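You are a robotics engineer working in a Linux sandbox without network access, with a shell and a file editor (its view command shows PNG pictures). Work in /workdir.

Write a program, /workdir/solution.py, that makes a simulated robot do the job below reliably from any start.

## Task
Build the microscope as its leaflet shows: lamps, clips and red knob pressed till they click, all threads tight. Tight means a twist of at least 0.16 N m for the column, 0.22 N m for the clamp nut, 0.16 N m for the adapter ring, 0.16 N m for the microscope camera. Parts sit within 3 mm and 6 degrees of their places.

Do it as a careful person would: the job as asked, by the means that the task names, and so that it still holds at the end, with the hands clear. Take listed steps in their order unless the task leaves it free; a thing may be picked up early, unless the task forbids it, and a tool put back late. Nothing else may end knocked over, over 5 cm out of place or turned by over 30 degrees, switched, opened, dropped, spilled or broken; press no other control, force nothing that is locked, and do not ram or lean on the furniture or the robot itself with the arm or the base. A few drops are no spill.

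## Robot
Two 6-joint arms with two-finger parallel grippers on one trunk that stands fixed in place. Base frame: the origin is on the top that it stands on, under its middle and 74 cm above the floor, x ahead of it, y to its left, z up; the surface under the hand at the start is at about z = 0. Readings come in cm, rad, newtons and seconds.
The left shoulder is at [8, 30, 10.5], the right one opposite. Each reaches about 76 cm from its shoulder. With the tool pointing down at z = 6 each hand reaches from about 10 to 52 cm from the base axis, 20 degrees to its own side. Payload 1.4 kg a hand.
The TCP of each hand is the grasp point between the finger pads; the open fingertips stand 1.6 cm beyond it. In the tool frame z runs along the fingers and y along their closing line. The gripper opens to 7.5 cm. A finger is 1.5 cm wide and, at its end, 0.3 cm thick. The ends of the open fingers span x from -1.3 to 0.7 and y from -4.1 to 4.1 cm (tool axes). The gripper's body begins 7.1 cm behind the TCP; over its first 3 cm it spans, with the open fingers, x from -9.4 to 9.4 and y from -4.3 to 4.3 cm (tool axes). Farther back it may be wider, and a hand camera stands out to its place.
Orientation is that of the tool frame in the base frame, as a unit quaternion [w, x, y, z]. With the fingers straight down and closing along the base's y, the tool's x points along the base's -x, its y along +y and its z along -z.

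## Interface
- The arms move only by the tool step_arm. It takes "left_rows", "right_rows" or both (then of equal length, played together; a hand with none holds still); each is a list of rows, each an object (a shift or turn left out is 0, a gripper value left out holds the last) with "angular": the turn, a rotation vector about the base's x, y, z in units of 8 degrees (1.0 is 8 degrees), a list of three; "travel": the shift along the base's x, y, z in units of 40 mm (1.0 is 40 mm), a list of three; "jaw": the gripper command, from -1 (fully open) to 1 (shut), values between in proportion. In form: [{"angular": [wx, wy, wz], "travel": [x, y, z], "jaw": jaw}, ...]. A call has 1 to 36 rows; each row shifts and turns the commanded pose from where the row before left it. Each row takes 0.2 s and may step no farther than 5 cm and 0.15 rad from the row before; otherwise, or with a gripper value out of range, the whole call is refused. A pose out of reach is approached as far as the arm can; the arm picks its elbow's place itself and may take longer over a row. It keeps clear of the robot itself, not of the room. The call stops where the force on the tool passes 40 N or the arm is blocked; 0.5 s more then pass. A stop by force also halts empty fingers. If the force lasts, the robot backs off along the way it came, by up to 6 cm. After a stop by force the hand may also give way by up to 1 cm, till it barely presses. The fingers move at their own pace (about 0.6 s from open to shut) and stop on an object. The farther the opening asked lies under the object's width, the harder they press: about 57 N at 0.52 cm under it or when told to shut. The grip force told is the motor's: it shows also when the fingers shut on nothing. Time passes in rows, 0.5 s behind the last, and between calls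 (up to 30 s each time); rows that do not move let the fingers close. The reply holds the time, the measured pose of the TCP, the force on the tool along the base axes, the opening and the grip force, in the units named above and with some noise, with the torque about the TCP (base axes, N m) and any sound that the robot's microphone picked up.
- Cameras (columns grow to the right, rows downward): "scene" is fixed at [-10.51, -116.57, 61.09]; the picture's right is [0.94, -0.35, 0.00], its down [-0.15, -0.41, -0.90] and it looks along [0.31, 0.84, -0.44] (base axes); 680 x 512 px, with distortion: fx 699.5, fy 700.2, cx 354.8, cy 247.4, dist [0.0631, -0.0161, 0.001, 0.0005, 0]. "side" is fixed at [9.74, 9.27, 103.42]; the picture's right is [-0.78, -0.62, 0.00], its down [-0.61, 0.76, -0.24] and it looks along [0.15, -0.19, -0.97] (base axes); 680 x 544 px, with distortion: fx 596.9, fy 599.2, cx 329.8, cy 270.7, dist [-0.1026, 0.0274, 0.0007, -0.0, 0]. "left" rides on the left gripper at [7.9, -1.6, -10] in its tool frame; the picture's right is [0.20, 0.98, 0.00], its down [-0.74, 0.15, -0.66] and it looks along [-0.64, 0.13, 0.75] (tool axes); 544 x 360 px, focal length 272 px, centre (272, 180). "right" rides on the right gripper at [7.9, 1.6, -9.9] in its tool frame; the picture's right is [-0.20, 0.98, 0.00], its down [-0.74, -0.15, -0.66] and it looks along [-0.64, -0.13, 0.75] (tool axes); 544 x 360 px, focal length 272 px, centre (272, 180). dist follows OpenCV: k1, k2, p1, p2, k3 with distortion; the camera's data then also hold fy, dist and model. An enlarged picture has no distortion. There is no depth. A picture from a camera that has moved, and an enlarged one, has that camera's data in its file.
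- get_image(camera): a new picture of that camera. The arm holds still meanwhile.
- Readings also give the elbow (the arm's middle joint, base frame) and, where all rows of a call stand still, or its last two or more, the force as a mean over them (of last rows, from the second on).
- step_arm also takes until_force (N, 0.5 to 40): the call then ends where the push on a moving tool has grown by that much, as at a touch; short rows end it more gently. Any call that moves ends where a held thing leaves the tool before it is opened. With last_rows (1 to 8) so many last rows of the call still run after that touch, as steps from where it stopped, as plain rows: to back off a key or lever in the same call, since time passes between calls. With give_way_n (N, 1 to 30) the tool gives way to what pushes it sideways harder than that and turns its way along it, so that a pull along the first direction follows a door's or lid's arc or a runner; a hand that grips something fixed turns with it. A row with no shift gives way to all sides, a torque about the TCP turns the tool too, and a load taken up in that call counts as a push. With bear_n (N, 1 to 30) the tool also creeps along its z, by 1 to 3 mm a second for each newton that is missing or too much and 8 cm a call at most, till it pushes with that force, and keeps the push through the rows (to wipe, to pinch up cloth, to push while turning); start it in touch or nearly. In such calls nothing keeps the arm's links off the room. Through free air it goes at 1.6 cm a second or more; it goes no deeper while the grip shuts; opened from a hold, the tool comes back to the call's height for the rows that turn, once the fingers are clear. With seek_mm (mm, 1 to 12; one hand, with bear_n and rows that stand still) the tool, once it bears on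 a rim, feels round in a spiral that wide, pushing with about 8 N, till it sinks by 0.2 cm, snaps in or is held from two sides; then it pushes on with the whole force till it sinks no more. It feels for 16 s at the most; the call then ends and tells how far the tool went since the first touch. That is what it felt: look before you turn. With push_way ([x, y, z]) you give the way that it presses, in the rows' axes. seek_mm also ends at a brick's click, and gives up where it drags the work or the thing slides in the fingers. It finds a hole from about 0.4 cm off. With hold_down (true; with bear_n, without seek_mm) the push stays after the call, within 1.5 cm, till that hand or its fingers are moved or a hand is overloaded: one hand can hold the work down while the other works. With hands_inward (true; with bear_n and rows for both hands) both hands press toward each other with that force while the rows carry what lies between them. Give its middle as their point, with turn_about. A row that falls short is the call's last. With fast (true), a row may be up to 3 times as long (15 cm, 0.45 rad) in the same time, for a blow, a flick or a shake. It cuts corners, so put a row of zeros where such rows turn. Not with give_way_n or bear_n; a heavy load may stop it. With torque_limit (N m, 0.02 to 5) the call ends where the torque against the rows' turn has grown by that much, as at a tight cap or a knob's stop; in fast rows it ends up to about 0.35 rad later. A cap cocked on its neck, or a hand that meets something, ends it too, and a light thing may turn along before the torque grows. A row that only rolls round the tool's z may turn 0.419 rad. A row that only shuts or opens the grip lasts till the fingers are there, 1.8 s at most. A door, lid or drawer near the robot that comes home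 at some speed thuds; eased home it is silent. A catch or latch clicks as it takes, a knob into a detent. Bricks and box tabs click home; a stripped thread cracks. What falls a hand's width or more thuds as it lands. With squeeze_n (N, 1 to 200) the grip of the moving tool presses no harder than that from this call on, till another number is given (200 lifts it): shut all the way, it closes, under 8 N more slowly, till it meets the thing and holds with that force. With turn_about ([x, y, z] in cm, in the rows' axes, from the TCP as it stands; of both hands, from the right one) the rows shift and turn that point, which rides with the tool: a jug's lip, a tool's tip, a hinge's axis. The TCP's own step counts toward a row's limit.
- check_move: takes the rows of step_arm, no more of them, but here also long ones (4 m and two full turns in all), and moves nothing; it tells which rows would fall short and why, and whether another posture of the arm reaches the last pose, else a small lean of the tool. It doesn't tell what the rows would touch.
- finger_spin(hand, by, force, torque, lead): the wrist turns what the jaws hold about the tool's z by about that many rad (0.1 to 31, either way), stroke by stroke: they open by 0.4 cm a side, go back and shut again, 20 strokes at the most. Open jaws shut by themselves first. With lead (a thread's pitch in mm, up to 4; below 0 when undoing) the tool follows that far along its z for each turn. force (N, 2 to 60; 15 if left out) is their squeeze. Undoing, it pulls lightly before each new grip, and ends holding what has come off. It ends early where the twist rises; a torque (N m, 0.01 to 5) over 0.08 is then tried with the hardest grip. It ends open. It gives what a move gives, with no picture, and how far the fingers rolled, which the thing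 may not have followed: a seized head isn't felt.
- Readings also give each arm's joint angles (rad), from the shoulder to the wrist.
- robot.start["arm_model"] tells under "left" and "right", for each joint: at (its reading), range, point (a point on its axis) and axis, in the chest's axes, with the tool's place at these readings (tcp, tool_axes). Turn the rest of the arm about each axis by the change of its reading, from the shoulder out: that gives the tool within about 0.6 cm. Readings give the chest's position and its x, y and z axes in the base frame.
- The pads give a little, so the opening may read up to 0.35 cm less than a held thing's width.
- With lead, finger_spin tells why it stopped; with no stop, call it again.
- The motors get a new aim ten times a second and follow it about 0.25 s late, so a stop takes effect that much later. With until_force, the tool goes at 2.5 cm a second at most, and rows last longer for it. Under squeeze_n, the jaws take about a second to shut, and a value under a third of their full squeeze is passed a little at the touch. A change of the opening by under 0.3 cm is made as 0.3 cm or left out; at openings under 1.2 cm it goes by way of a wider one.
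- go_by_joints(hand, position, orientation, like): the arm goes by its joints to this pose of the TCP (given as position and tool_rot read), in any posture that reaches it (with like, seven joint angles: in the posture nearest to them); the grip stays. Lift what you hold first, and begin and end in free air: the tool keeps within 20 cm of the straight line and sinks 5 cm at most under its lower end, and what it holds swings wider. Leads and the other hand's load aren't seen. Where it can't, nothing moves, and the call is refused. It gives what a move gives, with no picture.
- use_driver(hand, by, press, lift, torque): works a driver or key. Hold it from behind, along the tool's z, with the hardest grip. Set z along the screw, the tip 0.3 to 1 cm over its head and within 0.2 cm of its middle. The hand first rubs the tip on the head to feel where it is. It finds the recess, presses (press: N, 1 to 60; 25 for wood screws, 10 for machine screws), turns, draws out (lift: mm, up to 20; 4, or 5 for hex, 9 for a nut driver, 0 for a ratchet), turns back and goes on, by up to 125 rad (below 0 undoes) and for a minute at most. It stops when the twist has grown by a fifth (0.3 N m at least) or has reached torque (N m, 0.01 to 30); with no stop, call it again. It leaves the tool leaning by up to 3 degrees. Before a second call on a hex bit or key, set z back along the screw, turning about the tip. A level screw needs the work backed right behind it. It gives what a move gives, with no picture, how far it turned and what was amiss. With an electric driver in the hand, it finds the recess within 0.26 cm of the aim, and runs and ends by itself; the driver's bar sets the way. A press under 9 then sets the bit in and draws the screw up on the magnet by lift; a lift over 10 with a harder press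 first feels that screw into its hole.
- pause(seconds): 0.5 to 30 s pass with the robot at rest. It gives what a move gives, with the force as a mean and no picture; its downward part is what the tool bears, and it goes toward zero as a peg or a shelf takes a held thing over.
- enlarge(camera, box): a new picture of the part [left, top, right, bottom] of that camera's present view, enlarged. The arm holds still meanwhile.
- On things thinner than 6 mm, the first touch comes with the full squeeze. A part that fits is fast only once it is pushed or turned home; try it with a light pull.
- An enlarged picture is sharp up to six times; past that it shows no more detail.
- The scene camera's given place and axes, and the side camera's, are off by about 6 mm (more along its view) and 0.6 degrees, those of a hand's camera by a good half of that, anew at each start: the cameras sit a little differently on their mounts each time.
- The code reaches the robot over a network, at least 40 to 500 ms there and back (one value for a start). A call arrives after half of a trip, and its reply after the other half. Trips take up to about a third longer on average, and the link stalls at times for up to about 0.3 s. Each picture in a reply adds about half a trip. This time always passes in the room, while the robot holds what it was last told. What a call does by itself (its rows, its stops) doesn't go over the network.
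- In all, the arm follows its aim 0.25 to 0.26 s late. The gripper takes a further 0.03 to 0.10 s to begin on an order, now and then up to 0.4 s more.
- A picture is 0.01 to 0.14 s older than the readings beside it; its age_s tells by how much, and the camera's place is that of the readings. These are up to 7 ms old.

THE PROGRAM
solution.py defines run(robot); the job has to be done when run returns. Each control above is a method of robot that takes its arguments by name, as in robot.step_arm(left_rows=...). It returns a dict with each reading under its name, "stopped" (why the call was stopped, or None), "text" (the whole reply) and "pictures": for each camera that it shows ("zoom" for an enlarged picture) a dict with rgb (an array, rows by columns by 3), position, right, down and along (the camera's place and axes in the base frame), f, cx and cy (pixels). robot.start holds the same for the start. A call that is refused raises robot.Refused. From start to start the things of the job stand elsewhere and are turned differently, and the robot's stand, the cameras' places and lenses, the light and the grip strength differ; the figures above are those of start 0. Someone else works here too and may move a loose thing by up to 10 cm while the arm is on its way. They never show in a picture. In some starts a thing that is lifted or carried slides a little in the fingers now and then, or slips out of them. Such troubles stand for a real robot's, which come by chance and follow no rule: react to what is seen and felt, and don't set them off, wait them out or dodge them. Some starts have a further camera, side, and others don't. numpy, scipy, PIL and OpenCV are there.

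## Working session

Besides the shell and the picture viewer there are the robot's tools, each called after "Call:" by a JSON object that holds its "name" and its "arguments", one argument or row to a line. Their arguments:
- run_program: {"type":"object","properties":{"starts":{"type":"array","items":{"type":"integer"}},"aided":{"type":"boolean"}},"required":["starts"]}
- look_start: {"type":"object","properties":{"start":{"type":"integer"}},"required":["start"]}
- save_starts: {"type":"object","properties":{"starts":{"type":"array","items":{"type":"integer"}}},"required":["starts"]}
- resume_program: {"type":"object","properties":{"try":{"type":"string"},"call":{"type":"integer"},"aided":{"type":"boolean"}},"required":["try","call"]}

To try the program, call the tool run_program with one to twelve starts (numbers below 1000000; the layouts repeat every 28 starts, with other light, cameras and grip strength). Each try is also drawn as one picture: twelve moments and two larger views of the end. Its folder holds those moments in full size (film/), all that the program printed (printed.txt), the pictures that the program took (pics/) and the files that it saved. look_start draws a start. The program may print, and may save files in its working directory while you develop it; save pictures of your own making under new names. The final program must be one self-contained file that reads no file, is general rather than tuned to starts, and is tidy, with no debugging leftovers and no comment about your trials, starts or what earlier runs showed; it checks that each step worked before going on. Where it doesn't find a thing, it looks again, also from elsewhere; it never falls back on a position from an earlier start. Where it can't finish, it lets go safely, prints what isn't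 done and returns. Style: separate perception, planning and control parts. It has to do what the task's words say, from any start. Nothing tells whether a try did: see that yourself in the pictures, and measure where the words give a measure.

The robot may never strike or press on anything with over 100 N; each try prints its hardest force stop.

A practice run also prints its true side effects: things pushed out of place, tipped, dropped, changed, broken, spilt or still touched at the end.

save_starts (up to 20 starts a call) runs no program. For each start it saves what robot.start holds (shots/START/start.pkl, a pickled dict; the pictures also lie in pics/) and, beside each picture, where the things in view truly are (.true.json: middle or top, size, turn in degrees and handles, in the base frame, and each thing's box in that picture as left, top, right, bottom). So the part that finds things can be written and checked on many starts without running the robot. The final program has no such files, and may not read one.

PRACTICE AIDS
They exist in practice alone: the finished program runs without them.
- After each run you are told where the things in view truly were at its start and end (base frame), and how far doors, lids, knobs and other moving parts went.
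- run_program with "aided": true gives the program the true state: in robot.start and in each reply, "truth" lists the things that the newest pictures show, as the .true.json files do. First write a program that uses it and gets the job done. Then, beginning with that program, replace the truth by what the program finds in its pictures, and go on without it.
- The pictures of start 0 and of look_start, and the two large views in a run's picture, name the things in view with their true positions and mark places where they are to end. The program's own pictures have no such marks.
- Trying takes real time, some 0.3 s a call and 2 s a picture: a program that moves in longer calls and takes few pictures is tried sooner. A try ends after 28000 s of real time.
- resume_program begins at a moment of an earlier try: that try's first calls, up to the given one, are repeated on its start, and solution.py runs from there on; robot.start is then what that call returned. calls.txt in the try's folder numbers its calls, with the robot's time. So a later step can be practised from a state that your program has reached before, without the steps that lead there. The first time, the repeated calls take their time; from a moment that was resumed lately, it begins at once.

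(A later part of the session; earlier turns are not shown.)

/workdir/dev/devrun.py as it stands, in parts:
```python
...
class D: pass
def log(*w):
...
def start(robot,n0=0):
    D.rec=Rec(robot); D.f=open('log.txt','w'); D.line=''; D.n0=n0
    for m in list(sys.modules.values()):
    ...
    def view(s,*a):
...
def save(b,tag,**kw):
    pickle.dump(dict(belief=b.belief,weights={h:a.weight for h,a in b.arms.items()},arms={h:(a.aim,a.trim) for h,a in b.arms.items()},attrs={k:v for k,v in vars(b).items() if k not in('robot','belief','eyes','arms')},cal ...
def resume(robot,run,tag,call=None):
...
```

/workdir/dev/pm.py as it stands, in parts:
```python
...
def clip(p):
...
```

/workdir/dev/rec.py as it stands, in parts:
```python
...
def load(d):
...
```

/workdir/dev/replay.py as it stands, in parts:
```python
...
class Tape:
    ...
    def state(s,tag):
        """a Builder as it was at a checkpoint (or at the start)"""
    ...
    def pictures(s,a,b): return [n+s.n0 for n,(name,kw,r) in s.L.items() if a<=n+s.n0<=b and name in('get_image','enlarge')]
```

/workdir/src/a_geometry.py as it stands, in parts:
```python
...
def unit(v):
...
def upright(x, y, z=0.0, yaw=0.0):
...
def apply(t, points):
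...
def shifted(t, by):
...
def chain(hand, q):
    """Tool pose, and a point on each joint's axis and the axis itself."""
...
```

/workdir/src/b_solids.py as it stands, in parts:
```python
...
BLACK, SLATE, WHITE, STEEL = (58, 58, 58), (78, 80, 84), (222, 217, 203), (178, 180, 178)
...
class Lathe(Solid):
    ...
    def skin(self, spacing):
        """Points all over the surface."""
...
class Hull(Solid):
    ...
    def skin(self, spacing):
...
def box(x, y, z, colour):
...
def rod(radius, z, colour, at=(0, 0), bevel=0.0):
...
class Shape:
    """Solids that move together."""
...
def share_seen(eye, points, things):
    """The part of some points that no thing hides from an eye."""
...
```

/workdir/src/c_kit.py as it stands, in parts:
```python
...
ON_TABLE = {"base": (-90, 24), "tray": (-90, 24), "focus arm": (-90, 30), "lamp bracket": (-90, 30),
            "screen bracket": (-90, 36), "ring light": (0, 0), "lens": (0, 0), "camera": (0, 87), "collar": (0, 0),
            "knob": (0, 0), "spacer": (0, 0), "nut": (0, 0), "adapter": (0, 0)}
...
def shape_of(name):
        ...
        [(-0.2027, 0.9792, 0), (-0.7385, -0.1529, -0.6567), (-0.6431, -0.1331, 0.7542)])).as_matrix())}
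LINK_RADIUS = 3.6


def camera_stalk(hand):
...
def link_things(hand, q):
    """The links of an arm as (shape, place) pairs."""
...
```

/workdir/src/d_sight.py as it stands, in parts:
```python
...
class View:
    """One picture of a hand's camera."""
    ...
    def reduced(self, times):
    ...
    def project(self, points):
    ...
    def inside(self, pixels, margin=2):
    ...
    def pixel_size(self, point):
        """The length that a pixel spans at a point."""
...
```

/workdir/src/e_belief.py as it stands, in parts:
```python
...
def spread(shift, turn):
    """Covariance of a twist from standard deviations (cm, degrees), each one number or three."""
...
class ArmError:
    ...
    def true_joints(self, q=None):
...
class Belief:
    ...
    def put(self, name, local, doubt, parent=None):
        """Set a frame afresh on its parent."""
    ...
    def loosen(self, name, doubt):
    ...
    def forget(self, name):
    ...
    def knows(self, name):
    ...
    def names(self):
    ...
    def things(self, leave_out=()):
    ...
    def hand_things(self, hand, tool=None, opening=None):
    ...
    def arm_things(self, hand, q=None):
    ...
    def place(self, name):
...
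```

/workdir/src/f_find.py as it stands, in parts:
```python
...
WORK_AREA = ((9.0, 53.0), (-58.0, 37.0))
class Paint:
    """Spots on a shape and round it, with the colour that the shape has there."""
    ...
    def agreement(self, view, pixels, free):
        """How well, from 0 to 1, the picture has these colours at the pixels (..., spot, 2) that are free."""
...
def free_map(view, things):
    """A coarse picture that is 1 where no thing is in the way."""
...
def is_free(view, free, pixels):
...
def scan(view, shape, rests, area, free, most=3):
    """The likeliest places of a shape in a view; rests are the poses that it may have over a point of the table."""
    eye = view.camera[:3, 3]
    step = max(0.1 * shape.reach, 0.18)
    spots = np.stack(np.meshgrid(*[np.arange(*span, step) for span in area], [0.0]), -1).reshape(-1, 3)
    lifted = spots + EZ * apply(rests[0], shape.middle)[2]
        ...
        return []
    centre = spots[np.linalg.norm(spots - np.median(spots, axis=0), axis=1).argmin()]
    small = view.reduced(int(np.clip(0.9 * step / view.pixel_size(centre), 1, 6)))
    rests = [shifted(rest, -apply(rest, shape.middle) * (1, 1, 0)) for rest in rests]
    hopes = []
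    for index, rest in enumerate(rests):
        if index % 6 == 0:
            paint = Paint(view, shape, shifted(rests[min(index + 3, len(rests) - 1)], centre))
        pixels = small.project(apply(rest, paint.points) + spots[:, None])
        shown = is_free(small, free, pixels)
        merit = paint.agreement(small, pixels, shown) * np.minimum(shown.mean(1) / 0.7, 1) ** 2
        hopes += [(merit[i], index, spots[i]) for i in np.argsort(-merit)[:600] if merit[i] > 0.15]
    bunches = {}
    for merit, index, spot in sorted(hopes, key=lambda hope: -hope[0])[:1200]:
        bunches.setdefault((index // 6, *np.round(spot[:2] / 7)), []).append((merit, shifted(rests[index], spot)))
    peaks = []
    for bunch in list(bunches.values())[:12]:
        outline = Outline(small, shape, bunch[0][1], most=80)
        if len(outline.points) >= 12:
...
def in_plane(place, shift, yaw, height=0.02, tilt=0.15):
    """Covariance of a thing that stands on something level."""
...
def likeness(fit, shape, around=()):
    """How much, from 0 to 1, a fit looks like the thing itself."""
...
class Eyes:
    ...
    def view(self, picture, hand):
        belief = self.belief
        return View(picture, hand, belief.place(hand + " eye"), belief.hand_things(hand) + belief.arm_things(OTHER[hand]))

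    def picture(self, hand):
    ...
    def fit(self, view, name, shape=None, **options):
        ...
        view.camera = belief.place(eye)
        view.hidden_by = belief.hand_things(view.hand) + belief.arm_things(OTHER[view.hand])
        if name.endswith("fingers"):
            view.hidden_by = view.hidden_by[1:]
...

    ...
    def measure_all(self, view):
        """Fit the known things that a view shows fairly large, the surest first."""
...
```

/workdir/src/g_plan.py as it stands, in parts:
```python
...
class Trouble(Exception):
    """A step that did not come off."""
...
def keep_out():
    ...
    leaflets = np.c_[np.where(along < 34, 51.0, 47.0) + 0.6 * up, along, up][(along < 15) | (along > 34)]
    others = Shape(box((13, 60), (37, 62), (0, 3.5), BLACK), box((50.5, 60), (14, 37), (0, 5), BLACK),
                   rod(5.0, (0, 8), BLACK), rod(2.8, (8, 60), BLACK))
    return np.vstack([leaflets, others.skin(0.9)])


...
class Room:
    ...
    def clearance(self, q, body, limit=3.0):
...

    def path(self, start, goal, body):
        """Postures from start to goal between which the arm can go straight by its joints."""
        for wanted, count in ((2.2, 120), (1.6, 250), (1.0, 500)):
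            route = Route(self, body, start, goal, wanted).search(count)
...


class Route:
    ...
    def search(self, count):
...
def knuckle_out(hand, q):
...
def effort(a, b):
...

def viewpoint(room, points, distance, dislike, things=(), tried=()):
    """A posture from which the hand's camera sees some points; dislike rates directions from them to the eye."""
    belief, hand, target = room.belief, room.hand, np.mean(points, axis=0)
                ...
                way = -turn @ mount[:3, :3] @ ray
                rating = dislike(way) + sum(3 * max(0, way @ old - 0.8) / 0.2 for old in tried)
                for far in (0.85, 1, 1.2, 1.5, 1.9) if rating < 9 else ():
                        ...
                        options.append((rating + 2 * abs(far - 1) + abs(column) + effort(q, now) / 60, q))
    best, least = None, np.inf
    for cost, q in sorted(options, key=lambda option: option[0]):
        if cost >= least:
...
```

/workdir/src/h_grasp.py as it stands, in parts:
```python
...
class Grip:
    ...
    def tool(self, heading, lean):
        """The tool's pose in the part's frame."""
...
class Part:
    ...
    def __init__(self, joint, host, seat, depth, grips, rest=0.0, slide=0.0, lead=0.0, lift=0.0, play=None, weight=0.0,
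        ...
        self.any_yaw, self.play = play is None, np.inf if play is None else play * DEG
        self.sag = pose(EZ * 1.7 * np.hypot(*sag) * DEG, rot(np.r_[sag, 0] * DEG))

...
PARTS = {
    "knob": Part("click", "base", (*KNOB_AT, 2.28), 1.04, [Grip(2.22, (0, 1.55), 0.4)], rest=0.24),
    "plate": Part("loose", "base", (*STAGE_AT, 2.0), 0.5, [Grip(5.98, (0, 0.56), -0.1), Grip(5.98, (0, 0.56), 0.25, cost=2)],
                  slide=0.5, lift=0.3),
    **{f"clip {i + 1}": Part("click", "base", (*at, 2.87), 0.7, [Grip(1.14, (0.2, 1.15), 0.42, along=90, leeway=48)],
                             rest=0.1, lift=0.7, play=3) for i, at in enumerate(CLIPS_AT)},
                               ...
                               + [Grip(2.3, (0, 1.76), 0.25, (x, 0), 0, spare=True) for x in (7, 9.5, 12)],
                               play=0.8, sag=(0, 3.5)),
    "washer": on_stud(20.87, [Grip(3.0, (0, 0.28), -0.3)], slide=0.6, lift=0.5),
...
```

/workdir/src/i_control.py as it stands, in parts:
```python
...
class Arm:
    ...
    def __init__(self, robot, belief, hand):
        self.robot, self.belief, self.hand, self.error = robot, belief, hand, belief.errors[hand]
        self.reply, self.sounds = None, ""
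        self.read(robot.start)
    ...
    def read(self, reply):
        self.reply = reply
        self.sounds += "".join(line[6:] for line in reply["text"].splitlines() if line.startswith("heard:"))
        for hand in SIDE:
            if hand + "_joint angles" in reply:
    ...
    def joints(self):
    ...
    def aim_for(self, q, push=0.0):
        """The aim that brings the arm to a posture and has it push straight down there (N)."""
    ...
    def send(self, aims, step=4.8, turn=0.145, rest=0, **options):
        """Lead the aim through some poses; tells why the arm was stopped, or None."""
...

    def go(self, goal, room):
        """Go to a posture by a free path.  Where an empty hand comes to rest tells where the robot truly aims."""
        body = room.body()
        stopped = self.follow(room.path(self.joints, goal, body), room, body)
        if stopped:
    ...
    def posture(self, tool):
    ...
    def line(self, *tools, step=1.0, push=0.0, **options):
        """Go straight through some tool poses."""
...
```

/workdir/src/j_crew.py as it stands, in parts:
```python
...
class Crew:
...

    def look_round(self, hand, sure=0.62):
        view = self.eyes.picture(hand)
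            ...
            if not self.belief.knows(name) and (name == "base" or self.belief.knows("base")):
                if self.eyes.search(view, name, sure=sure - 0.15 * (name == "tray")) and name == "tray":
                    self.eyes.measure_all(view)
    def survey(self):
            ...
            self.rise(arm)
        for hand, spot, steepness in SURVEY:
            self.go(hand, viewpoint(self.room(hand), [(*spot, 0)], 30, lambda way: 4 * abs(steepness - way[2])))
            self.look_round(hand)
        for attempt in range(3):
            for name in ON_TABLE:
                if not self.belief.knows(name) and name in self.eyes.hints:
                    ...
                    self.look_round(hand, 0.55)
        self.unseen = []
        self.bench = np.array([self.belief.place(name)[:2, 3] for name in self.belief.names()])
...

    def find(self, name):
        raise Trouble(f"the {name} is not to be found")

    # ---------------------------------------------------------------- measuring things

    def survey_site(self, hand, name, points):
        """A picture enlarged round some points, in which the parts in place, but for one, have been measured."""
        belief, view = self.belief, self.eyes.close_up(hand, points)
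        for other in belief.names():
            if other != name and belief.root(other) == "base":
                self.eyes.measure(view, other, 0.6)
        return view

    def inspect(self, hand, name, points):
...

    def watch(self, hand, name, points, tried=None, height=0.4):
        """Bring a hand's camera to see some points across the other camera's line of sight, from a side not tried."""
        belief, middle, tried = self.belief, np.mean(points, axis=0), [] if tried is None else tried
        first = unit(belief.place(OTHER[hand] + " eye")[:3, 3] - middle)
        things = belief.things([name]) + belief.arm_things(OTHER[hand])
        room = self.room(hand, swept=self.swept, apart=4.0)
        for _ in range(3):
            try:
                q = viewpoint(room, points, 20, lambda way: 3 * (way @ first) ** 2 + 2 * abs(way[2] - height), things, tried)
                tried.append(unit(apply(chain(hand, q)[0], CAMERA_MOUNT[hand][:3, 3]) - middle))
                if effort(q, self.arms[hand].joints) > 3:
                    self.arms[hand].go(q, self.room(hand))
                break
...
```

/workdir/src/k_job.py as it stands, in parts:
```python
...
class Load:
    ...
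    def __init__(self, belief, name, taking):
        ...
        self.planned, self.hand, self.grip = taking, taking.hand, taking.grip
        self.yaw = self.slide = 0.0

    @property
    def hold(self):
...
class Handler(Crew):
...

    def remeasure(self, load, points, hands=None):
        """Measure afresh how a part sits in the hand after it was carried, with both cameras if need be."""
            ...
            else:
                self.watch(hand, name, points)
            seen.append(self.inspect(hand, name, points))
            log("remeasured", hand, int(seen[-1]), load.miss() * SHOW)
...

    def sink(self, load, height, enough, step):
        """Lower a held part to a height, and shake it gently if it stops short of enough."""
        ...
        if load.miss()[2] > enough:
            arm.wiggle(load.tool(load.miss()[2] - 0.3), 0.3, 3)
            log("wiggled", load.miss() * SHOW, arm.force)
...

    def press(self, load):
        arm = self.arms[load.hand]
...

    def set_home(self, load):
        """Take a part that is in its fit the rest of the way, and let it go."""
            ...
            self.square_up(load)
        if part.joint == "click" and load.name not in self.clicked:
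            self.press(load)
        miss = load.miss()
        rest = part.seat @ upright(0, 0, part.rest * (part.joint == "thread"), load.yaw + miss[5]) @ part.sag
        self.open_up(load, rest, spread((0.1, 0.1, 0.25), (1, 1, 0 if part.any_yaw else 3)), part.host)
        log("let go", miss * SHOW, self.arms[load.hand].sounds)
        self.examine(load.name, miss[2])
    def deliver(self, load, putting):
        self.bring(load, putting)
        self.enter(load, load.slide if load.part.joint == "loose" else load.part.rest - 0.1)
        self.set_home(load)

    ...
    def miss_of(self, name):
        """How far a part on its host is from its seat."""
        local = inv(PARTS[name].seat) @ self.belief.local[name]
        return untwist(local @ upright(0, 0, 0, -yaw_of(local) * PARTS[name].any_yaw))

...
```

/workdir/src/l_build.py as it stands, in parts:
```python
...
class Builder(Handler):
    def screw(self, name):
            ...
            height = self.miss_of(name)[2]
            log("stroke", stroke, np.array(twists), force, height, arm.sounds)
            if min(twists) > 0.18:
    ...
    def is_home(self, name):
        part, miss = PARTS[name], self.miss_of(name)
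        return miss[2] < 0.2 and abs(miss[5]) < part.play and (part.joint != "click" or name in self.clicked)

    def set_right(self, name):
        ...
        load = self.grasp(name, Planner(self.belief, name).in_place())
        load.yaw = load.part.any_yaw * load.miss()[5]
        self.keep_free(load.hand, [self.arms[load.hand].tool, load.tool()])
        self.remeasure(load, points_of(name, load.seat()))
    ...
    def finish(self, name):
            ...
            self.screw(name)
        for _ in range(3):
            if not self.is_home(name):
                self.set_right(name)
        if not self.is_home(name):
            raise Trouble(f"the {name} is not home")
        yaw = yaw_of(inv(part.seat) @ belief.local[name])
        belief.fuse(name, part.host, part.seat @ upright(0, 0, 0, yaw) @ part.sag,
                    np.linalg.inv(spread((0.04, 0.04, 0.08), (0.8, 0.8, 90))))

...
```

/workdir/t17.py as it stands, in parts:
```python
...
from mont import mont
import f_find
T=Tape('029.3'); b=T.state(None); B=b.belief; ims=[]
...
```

View /workdir/v/a.png

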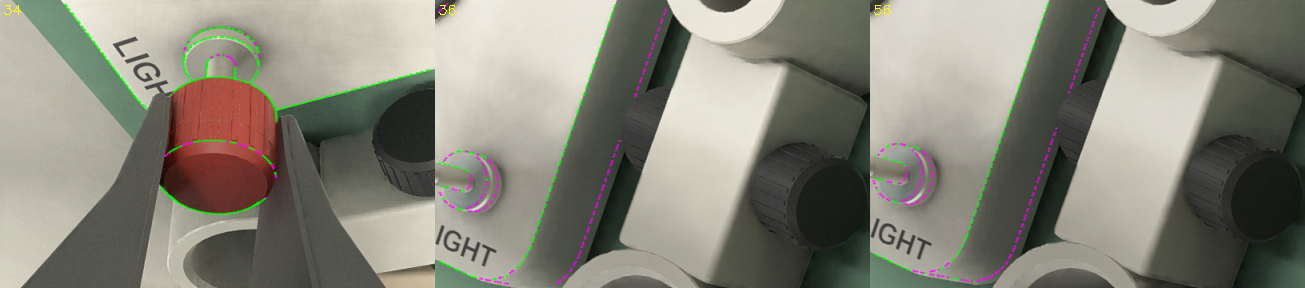

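```bash
cd /workdir && python - <<'EOF'
p='/workdir/src/g_plan.py'; s=open(p).read()
s=s.replace('''def viewpoint(room, points, distance, dislike, things=(), tried=()):
    """A posture from which the hand's camera sees some points; dislike rates directions from them to the eye."""''','''def viewpoints(room, points, distance, dislike, things=()):
    """Unlike postures from which a hand's camera sees some points, the best first.

    dislike rates the directions from the points to the eye."""''')
s=s.replace("rating = dislike(way) + sum(3 * max(0, way @ old - 0.8) / 0.2 for old in tried)","rating = dislike(way)")
i=s.index("    best, least = None, np.inf\n    for cost, q in sorted(options")
s=s[:i]+'''    ready, given = [], []
    for cost, q in sorted(options, key=lambda option: option[0]) + [(np.inf, None)]:
        while ready and ready[0][0] <= cost:
            best = ready.pop(0)[1]
            if all(effort(best, old) > 22 for old in given):
                given.append(best)
                yield best
        if q is not None and knuckle_out(hand, q) > 8 and room.clearance(q, body) > 2.0:
            hidden = 1 - share_seen(apply(chain(hand, q)[0], mount[:3, 3]), np.array(points), things)
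            ready = sorted(ready + [(cost + 4 * hidden, q)], key=lambda option: option[0])
'''
s=s.replace('''    def path(self, start, goal, body):
        """Postures from start to goal between which the arm can go straight by its joints."""
        for wanted, count in ((2.2, 120), (1.6, 250), (1.0, 500)):''','''    def path(self, start, goal, body, rounds=3):
        """Postures from start to goal between which the arm can go straight by its joints."""
        for wanted, count in ((2.2, 120), (1.6, 250), (1.0, 500))[:rounds]:''')
open(p,'w').write(s)

p='/workdir/src/i_control.py'; s=open(p).read()
s=s.replace("def go(self, goal, room):","def go(self, goal, room, rounds=3):").replace("room.path(self.joints, goal, body)","room.path(self.joints, goal, body, rounds)")
s=s.replace("self.reply, self.sounds = None, \"\"","self.reply, self.clicks = None, 0")
s=s.replace('''        self.sounds += "".join(line[6:] for line in reply["text"].splitlines() if line.startswith("heard:"))
''','''        self.clicks += bool(re.search(r"heard:.*(snap|click)", reply["text"]))
''')
open(p,'w').write(s)

p='/workdir/src/j_crew.py'; s=open(p).read()
i=s.index("    def watch(self")
s=s[:i]+'''    def watch(self, hand, name, points, tried=None, height=0.4):
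        """Bring a hand's camera to see some points across the other camera's line of sight, from a side not tried."""
        belief, middle, tried = self.belief, np.mean(points, axis=0), [] if tried is None else tried
        first = unit(belief.place(OTHER[hand] + " eye")[:3, 3] - middle)

        def dislike(way):
            return 3 * (way @ first) ** 2 + 2 * abs(way[2] - height) + sum(15 * max(0, way @ old - 0.8) for old in tried)

        self.view_from(hand, points, 20, dislike, belief.things([name]) + belief.arm_things(OTHER[hand]))
        tried.append(unit(belief.place(hand + " eye")[:3, 3] - middle))
        self.eyes.measure_all(self.eyes.picture(hand))
'''
s=s.replace('''    def look_round(self''','''    def view_from(self, hand, points, distance, dislike, things=()):
        """Go to the best viewpoint for some points that the arm can get to."""
        arm, room = self.arms[hand], self.room(hand, swept=self.swept, apart=4.0)
        for _, q in zip(range(10), viewpoints(room, points, distance, dislike, things)):
            try:
                if effort(q, arm.joints) > 3:
                    arm.go(q, self.room(hand), 1)
                return
            except NoWay:
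                log("no way to the viewpoint")

    def look_at(self, spot, distance, steepness, hand):
        """Look for things round a spot on the table."""
        other = OTHER[hand]
        if self.may_move(other) and np.linalg.norm(self.arms[other].tool[:2, 3] - spot[:2]) < 22:
            self.park(other)
        self.view_from(hand, [spot], distance, lambda way: 4 * abs(steepness - way[2]))
        self.look_round(hand)

    def look_round(self''')
i=s.index("        for hand, spot, steepness in SURVEY:"); j=s.index("        self.unseen = []")
s=s[:i]+'''        for hand, spot, steepness in SURVEY:
            self.look_at(np.array([*spot, 0]), 30, steepness, hand)
        for name in ON_TABLE:
            self.find(name)
'''+s[j:]
s=s.replace('''    def find(self, name):
        raise Trouble(f"the {name} is not to be found")
''','''    def find(self, name):
        """Look for a thing that is not known: first where there is a hint of it, then all over the table."""
        spots = [np.array([x, y, 0]) for y in (24, 8, -8, -24, -40) for x in (22, 38)]
        for steepness in (0.8, 0.95, 0.65):
            for spot in spots:
                if self.belief.knows(name):
                    return
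                spot = self.eyes.hints.pop(name, (0, spot))[1]
                log("looking for", name, spot)
                self.look_at(spot, 22 + shape_of(name).reach, steepness, "left" if spot[1] > -5 else "right")
        if not self.belief.knows(name):
            raise Trouble(f"the {name} is not to be found")
''')
s=s.replace("def look_round(self, hand, sure=0.62):","def look_round(self, hand):").replace("sure=sure - 0.15 * (name == \"tray\")","sure=0.47 if name == \"tray\" else 0.6")
open(p,'w').write(s)

p='/workdir/src/f_find.py'; s=open(p).read()
old=s[s.index("    centre = spots[np.linalg.norm"):s.index("    bunches = {}")]
new='''    rests = [shifted(rest, -apply(rest, shape.middle) * (1, 1, 0)) for rest in rests]
    small = view.reduced(int(np.clip(0.9 * step / view.pixel_size(np.median(spots, axis=0)), 1, 6)))
    height = apply(rests[0], shape.skin(1.0))[:, 2].max()
    tiles = np.unique(np.round(unit(eye - spots)[:, :2] / np.clip(2.6 / height, 0.3, 3)), axis=0, return_inverse=True)[1].ravel()
    hopes = []
    for tile in range(tiles.max() + 1):
        some = spots[tiles == tile]
        for index, rest in enumerate(rests):
            if index % 6 == 0:
                paint = Paint(view, shape, shifted(rests[min(index + 3, len(rests) - 1)], some.mean(0)))
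            pixels = small.project(apply(rest, paint.points) + some[:, None])
            shown = is_free(small, free, pixels)
            merit = paint.agreement(small, pixels, shown) * np.minimum(shown.mean(1) / 0.7, 1) ** 2
            hopes += [(merit[i], index, some[i]) for i in np.argsort(-merit)[:600] if merit[i] > 0.15]
'''
s=s.replace(old,new)
open(p,'w').write(s)

p='/workdir/src/k_job.py'; s=open(p).read()
s=s.replace("        self.yaw = self.slide = 0.0\n","        self.yaw = self.slide = 0.0\n        self.clicks_before = np.inf\n")
old=s[s.index("    def press(self"):s.index("    def set_home")]
new='''    def has_clicked(self, load):
        if self.arms[load.hand].clicks > load.clicks_before:
            self.clicked.add(load.name)
        return load.name in self.clicked

    def press(self, load):
        """Push harder and harder until the part clicks, or the arm bends too much for the push to be straight."""
        arm = self.arms[load.hand]
        q, start, last = arm.posture(load.swung(load.miss()[2])), load.miss(), 0
        for push in (10, 15, 20, 24, 28, 31, 34, 37):
            stopped, last = arm.bear(q, last, push), push
            log("push", push, arm.force, load.miss() * SHOW, self.has_clicked(load), stopped)
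            if stopped or self.has_clicked(load) or np.hypot(*(load.miss() - start)[:2]) > 0.6:
                break
        arm.send([arm.aim_for(q)], step=1.0, rest=2)
        self.has_clicked(load)

'''
s=s.replace(old,new)
s=s.replace('''load.name not in self.clicked:
            self.press''','''not self.has_clicked(load):
            self.press''')
s=s.replace('''log("let go", miss * SHOW, self.arms[load.hand].sounds)''','''log("let go", miss * SHOW)''')
s=s.replace('''        self.bring(load, putting)
''','''        self.bring(load, putting)
        load.clicks_before = self.arms[load.hand].clicks
''')
s=s.replace('''    def sink(self, load, height, enough, step):''','''    def sink(self, load, height, enough, step, shake=0.3):''').replace("load.miss()[2] - 0.3), 0.3, 3)","load.miss()[2] - 0.3), shake, 3)")
s=s.replace('''        for _ in range(3):
            self.align(load, gate + 0.45)
            if self.sink(load, max(end, gate - 0.9), max(end + 0.2, gate - 0.5), 0.25):
                return
            arm.relax()
            self.belief.loosen(load.name, spread(0.08, 2.0))
''','''        tried = []
        for shake in (0.3, 0.45, 0.6):
            self.align(load, gate + 0.45)
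            if self.sink(load, max(end, gate - 0.9), max(end + 0.2, gate - 0.5), 0.25, shake):
                return
            arm.line(load.tool(gate + 0.8), step=0.5)
            self.remeasure(load, points_of(load.name, load.seat(gate)), tried=tried)
''')
s=s.replace("def remeasure(self, load, points, hands=None):","def remeasure(self, load, points, hands=None, tried=None):").replace("self.watch(hand, name, points)\n            seen","self.watch(hand, name, points, tried)\n            seen")
s=s.replace('''        local = inv(PARTS[name].seat) @ self.belief.local[name]
''','''        local = inv(PARTS[name].seat @ PARTS[name].sag) @ self.belief.local[name]
''')
s=s.replace("spread((0.1, 0.1, 0.25), (1, 1, 0 if part.any_yaw else 3))","spread((0.1, 0.1, 0.25), (1.5, 1.5, 0 if part.any_yaw else 3))")
open(p,'w').write(s)

p='/workdir/src/l_build.py'; s=open(p).read()
s=s.replace(", height, arm.sounds)",", height, arm.clicks)")
s=s.replace("        load.yaw = load.part.any_yaw * load.miss()[5]\n","        load.yaw, load.clicks_before = load.part.any_yaw * load.miss()[5], self.arms[load.hand].clicks\n")
s=s.replace("return miss[2] < 0.2 and","return miss[2] < 0.25 and")
s=s.replace("np.linalg.inv(spread((0.04, 0.04, 0.08), (0.8, 0.8, 90)))","np.linalg.inv(spread((0.05, 0.05, 0.1), (1.2, 1.2, 90)))")
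open(p,'w').write(s)
p='/workdir/src/h_grasp.py'; s=open(p).read()
s=s.replace("sag=(0, 3.5)","sag=(0, 6.5)").replace("EZ * 1.7 * np.hypot","EZ * 2.6 * np.hypot")
open(p,'w').write(s)
p='/workdir/dev/devrun.py'; s=open(p).read()
s=s.replace("log('SAVED',tag)","log('SAVED',tag,'wall %d cpu %d'%(time.time()-D.t0,time.process_time()))").replace("D.line='';","D.t0=time.time();")
open(p,'w').write(s)
EOF
sed -i 's/l.split(.SAVED.)\[1\].strip()/l.split("SAVED")[1].strip()/' dev/st.py
sed -i 's/^import f_find/import f_find,time; t0=time.time()/; $s/.*/print(time.time()-t0)/' t17.py; python t17.py | grep -v " 0\.[0-2][0-9]$"
```

```text
4 left 2
   lens [36.84 27.71  0.03] 55 0.80 0.37
6 left 5
8 left 7
10 left 8
12 left 9
15 right 10
17 right 20
20 right 20
22 left 20
16.424301862716675
```

```bash
cd /workdir && cat >> t17.py <<'EOF'
sh=SHAPES['lens']; pl=upright(36.84,27.7); B.put('lens',pl,in_plane(pl,1,1)); f=b.eyes.fit(v,'lens'); print(f.place[:3,3],f.share,f.count,ol(f,sh,B.things(['lens']))); B.forget('lens')
for d in (0,.2,.4):
  P=Paint(v,sh,shifted(f.place,(d*10,0,0))); px=v.project(apply(shifted(f.place,(0,d,0)),P.points)); print(P.agreement(v,px,v.inside(px)),np.bincount(P.group))
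print([p[:3,3] for p in scan(v,sh,[np.eye(4)],WORK_AREA,free_map(v,v.hidden_by+B.things()))], [(n,B.place(n)[:3,3].round()) for n in B.names()][:12])
print(is_free(v,free_map(v,v.hidden_by+B.things()),v.project(apply(f.place,[[0,0,4.7]]))))
EOF
python t17.py | tail -6
```

```text
[36.99 26.5  -0.04] 0.8695652173913043 184 0.7325939360151008
0.6879938631789537 [14  4  7]
0.7490891764155777 [14  4  7]
0.22615816392814678 [14  4  7]
[array([ 9.52, 27.55,  0.  ]), array([13.69, 27.03,  0.  ]), array([14.22, 23.38,  0.  ])] [('base', array([32., -8.,  0.])), ('collar', array([15.,  6., -0.])), ('screen bracket', array([42., 20., -0.])), ('camera', array([10., 15., -0.])), ('spacer', array([31., 18.,  0.])), ('lamp bracket', array([36.,  7.,  0.])), ('nut', array([24., 22.,  0.])), ('adapter', array([24., 30.,  0.])), ('focus arm', array([ 30., -21.,  -0.])), ('knob', array([35., 18., -0.])), ('tray', array([ 28., -39.,   0.])), ('plate', array([ 20., -40.,   1.]))]
[ True]
```

```bash
cd /workdir && python - <<'EOF'
p='/workdir/src/f_find.py'; s=open(p).read()
s=s.replace("    step = max(0.1 * shape.reach, 0.18)\n","    size = np.ptp(apply(rests[0], shape.skin(1.0)), axis=0)\n    step = max(0.05 * np.hypot(*size[:2]), 0.18)\n")
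s=s.replace("    height = apply(rests[0], shape.skin(1.0))[:, 2].max()\n","").replace("2.6 / height","2.6 / size[2]")
s=s.replace('''key=lambda hope: -hope[0])[:1200]:''','''key=lambda hope: -hope[0])[:4000]:''')
s=s.replace('''    for bunch in list(bunches.values())[:12]:
''','''    for bunch in [bunch[:200] for bunch in bunches.values()][:14]:
''')
s=s.replace('''        return View(picture, hand, belief.place(hand + " eye"), belief.hand_things(hand) + belief.arm_things(OTHER[hand]))
''','''        return View(picture, hand, belief.place(hand + " eye"), self.in_the_way(hand))

    def in_the_way(self, hand):
        """What a hand's camera sees of the robot."""
        belief = self.belief
        own_arm = link_things(hand, belief.errors[hand].true_joints())[:2]
        return [*belief.hand_things(hand), *own_arm, *belief.arm_things(OTHER[hand]), (MAST, np.eye(4))]
''')
s=s.replace('''        view.hidden_by = belief.hand_things(view.hand) + belief.arm_things(OTHER[view.hand])
''','''        view.hidden_by = self.in_the_way(view.hand)
''')
open(p,'w').write(s)
p='/workdir/src/c_kit.py'; s=open(p).read()
s=s.replace("LINK_RADIUS = 3.6\n","LINK_RADIUS = 3.6\nMAST = Shape(rod(5.0, (0, 8), BLACK), rod(2.8, (8, 60), BLACK))\n")
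open(p,'w').write(s)
p='/workdir/src/g_plan.py'; s=open(p).read()
s=s.replace(''', box((50.5, 60), (14, 37), (0, 5), BLACK),
                   rod(5.0, (0, 8), BLACK), rod(2.8, (8, 60), BLACK))''',''', box((50.5, 60), (14, 37), (0, 5), BLACK), *MAST.solids)''')
open(p,'w').write(s)
EOF
cat > t17.py <<'EOF'
import sys; sys.path.insert(0,'dev')
from replay import *
for run in sys.argv[1:]:
    T=Tape(run); b=T.state(None); B=b.belief; t0=time.time(); end=pickle.load(open(T.d+'/state_survey.pkl','rb'))['call']; s=''
    for n in T.pictures(0,end):
        v=T.view(n); b.eyes.picture=lambda h:v; b.look_round(v.hand); s+=f' {len(B.names())}'
    print(run,s,[n for n in ON_TABLE if not B.knows(n)],'%.0fs'%(time.time()-t0))
EOF
python t17.py 029.1 029.2 & python t17.py 029.3 029.4; wait
```

```text
029.1  1 8 9 10 11 11 11 20 ['ring light'] 18s
029.2  2 6 7 9 10 10 19 19 ['lamp bracket', 'ring light'] 18s
029.3  2 5 7 9 18 19 19 19 20 ['ring light'] 19s
029.4  2 6 7 9 10 10 20 20 20 ['adapter'] 21s
```

```bash
cd /workdir && sed -i 's/step = max(0.05 \* np.hypot(\*size\[:2\]), 0.18)/step = max(0.05 * size[:2].max(), 0.18)/' src/f_find.py && cat > t18.py <<'EOF'
import sys; sys.path.insert(0,'dev')
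from replay import *
import f_find
run,name=sys.argv[1:3]; T=Tape(run); S=pickle.load(open(T.d+'/state_survey.pkl','rb')); B0=S['belief']; b=T.state(None); B=b.belief; sh=shape_of(name)
for n in T.pictures(0,S['call']):
    v=T.view(n); b.eyes.picture=lambda h:v; b.look_round(v.hand)
    if B.knows(name): print(n,'found'); break
    if not B.knows('base'): continue
    pl=B.place('base')@inv(B0.place('base'))@B0.place(name); v.camera=B.place(v.hand+' eye')
    if not v.inside(v.project(apply(pl,sh.middle))): continue
    B.put(name,pl,in_plane(pl,.5,2)); f=b.eyes.fit(v,name); B.forget(name); free=free_map(v,v.hidden_by+B.things())
    P=Paint(v,sh,f.place); px=v.project(apply(f.place,P.points)); mid,wide=ON_TABLE[name]
    print(n,f.place[:2,3],'share %.2f like %.2f paint %.2f free %.2f'%(f.share,likeness(f,sh,B.things()),P.agreement(v,px,v.inside(px)),is_free(v,free,px).mean()),[p[:2,3].round() for p in scan(v,sh,[upright(0,0,0,y*DEG) for y in np.arange(mid-wide,mid+wide+1,6)],WORK_AREA,free)])
EOF
(python t18.py 029.1 "ring light"; python t18.py 029.2 "lamp bracket") > v/a.txt & (python t18.py 029.4 adapter;  python t18.py 029.2 "ring light") > v/b.txt; wait; cat v/a.txt v/b.txt
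```

```text
12 found
12 [ 42.41 -20.72] share 0.89 like 0.00 paint 0.48 free 0.38 [array([ 42., -22.]), array([ 52., -27.]), array([ 53., -12.])]
17 foundTraceback (most recent call last):
  File "/workdir/t18.py", line 9, in <module>
    pl=B.place('base')@inv(B0.place('base'))@B0.place(name); v.camera=B.place(v.hand+' eye')
                                             ~~~~~~~~^^^^^^
  File "/workdir/src/e_belief.py", line 115, in place
    return self.place(self.parent[name]) @ self.local[name]
                                           ~~~~~~~~~~^^^^^^
KeyError: 'adapter'
Traceback (most recent call last):
  File "/workdir/t18.py", line 9, in <module>
    pl=B.place('base')@inv(B0.place('base'))@B0.place(name); v.camera=B.place(v.hand+' eye')
                                             ~~~~~~~~^^^^^^
  File "/workdir/src/e_belief.py", line 115, in place
    return self.place(self.parent[name]) @ self.local[name]
                                           ~~~~~~~~~~^^^^^^
KeyError: 'lamp bracket'
```

```bash
cd /workdir && ls && wc -l src/*.py && cat solution.py
```

```text
dev
mont.py
pics
runs
shots
solution.py
src
start0
t1.py
t10.py
t11.py
t12.py
t13.py
t14.py
t15.py
t16.py
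t17.py
t18.py
t2.py
t3.py
t4.py
t5.py
t6.py
t7.py
t8.py
t9.py
t_kin.py
v
   188 src/a_geometry.py
   228 src/b_solids.py
   149 src/c_kit.py
   187 src/d_sight.py
   166 src/e_belief.py
   220 src/f_find.py
   218 src/g_plan.py
   329 src/h_grasp.py
   168 src/i_control.py
   183 src/j_crew.py
   308 src/k_job.py
    94 src/l_build.py
  2438 total
import sys; sys.path.insert(0,'/workdir/dev')
from devrun import *
def run(robot):
    b=Builder(start(robot))
    def main():
        b.survey(); save(b,'survey')
        for k in PARTS:
            if k=='nut':
                p=b.fetch('nut'); b.deliver(b.load,p); save(b,'nut on')
            if k=='adapter':
                p=b.fetch(k); b.deliver(b.load,p); save(b,'adapter on'); break
            b.install(k); save(b,k)
    guard(b,main)
```

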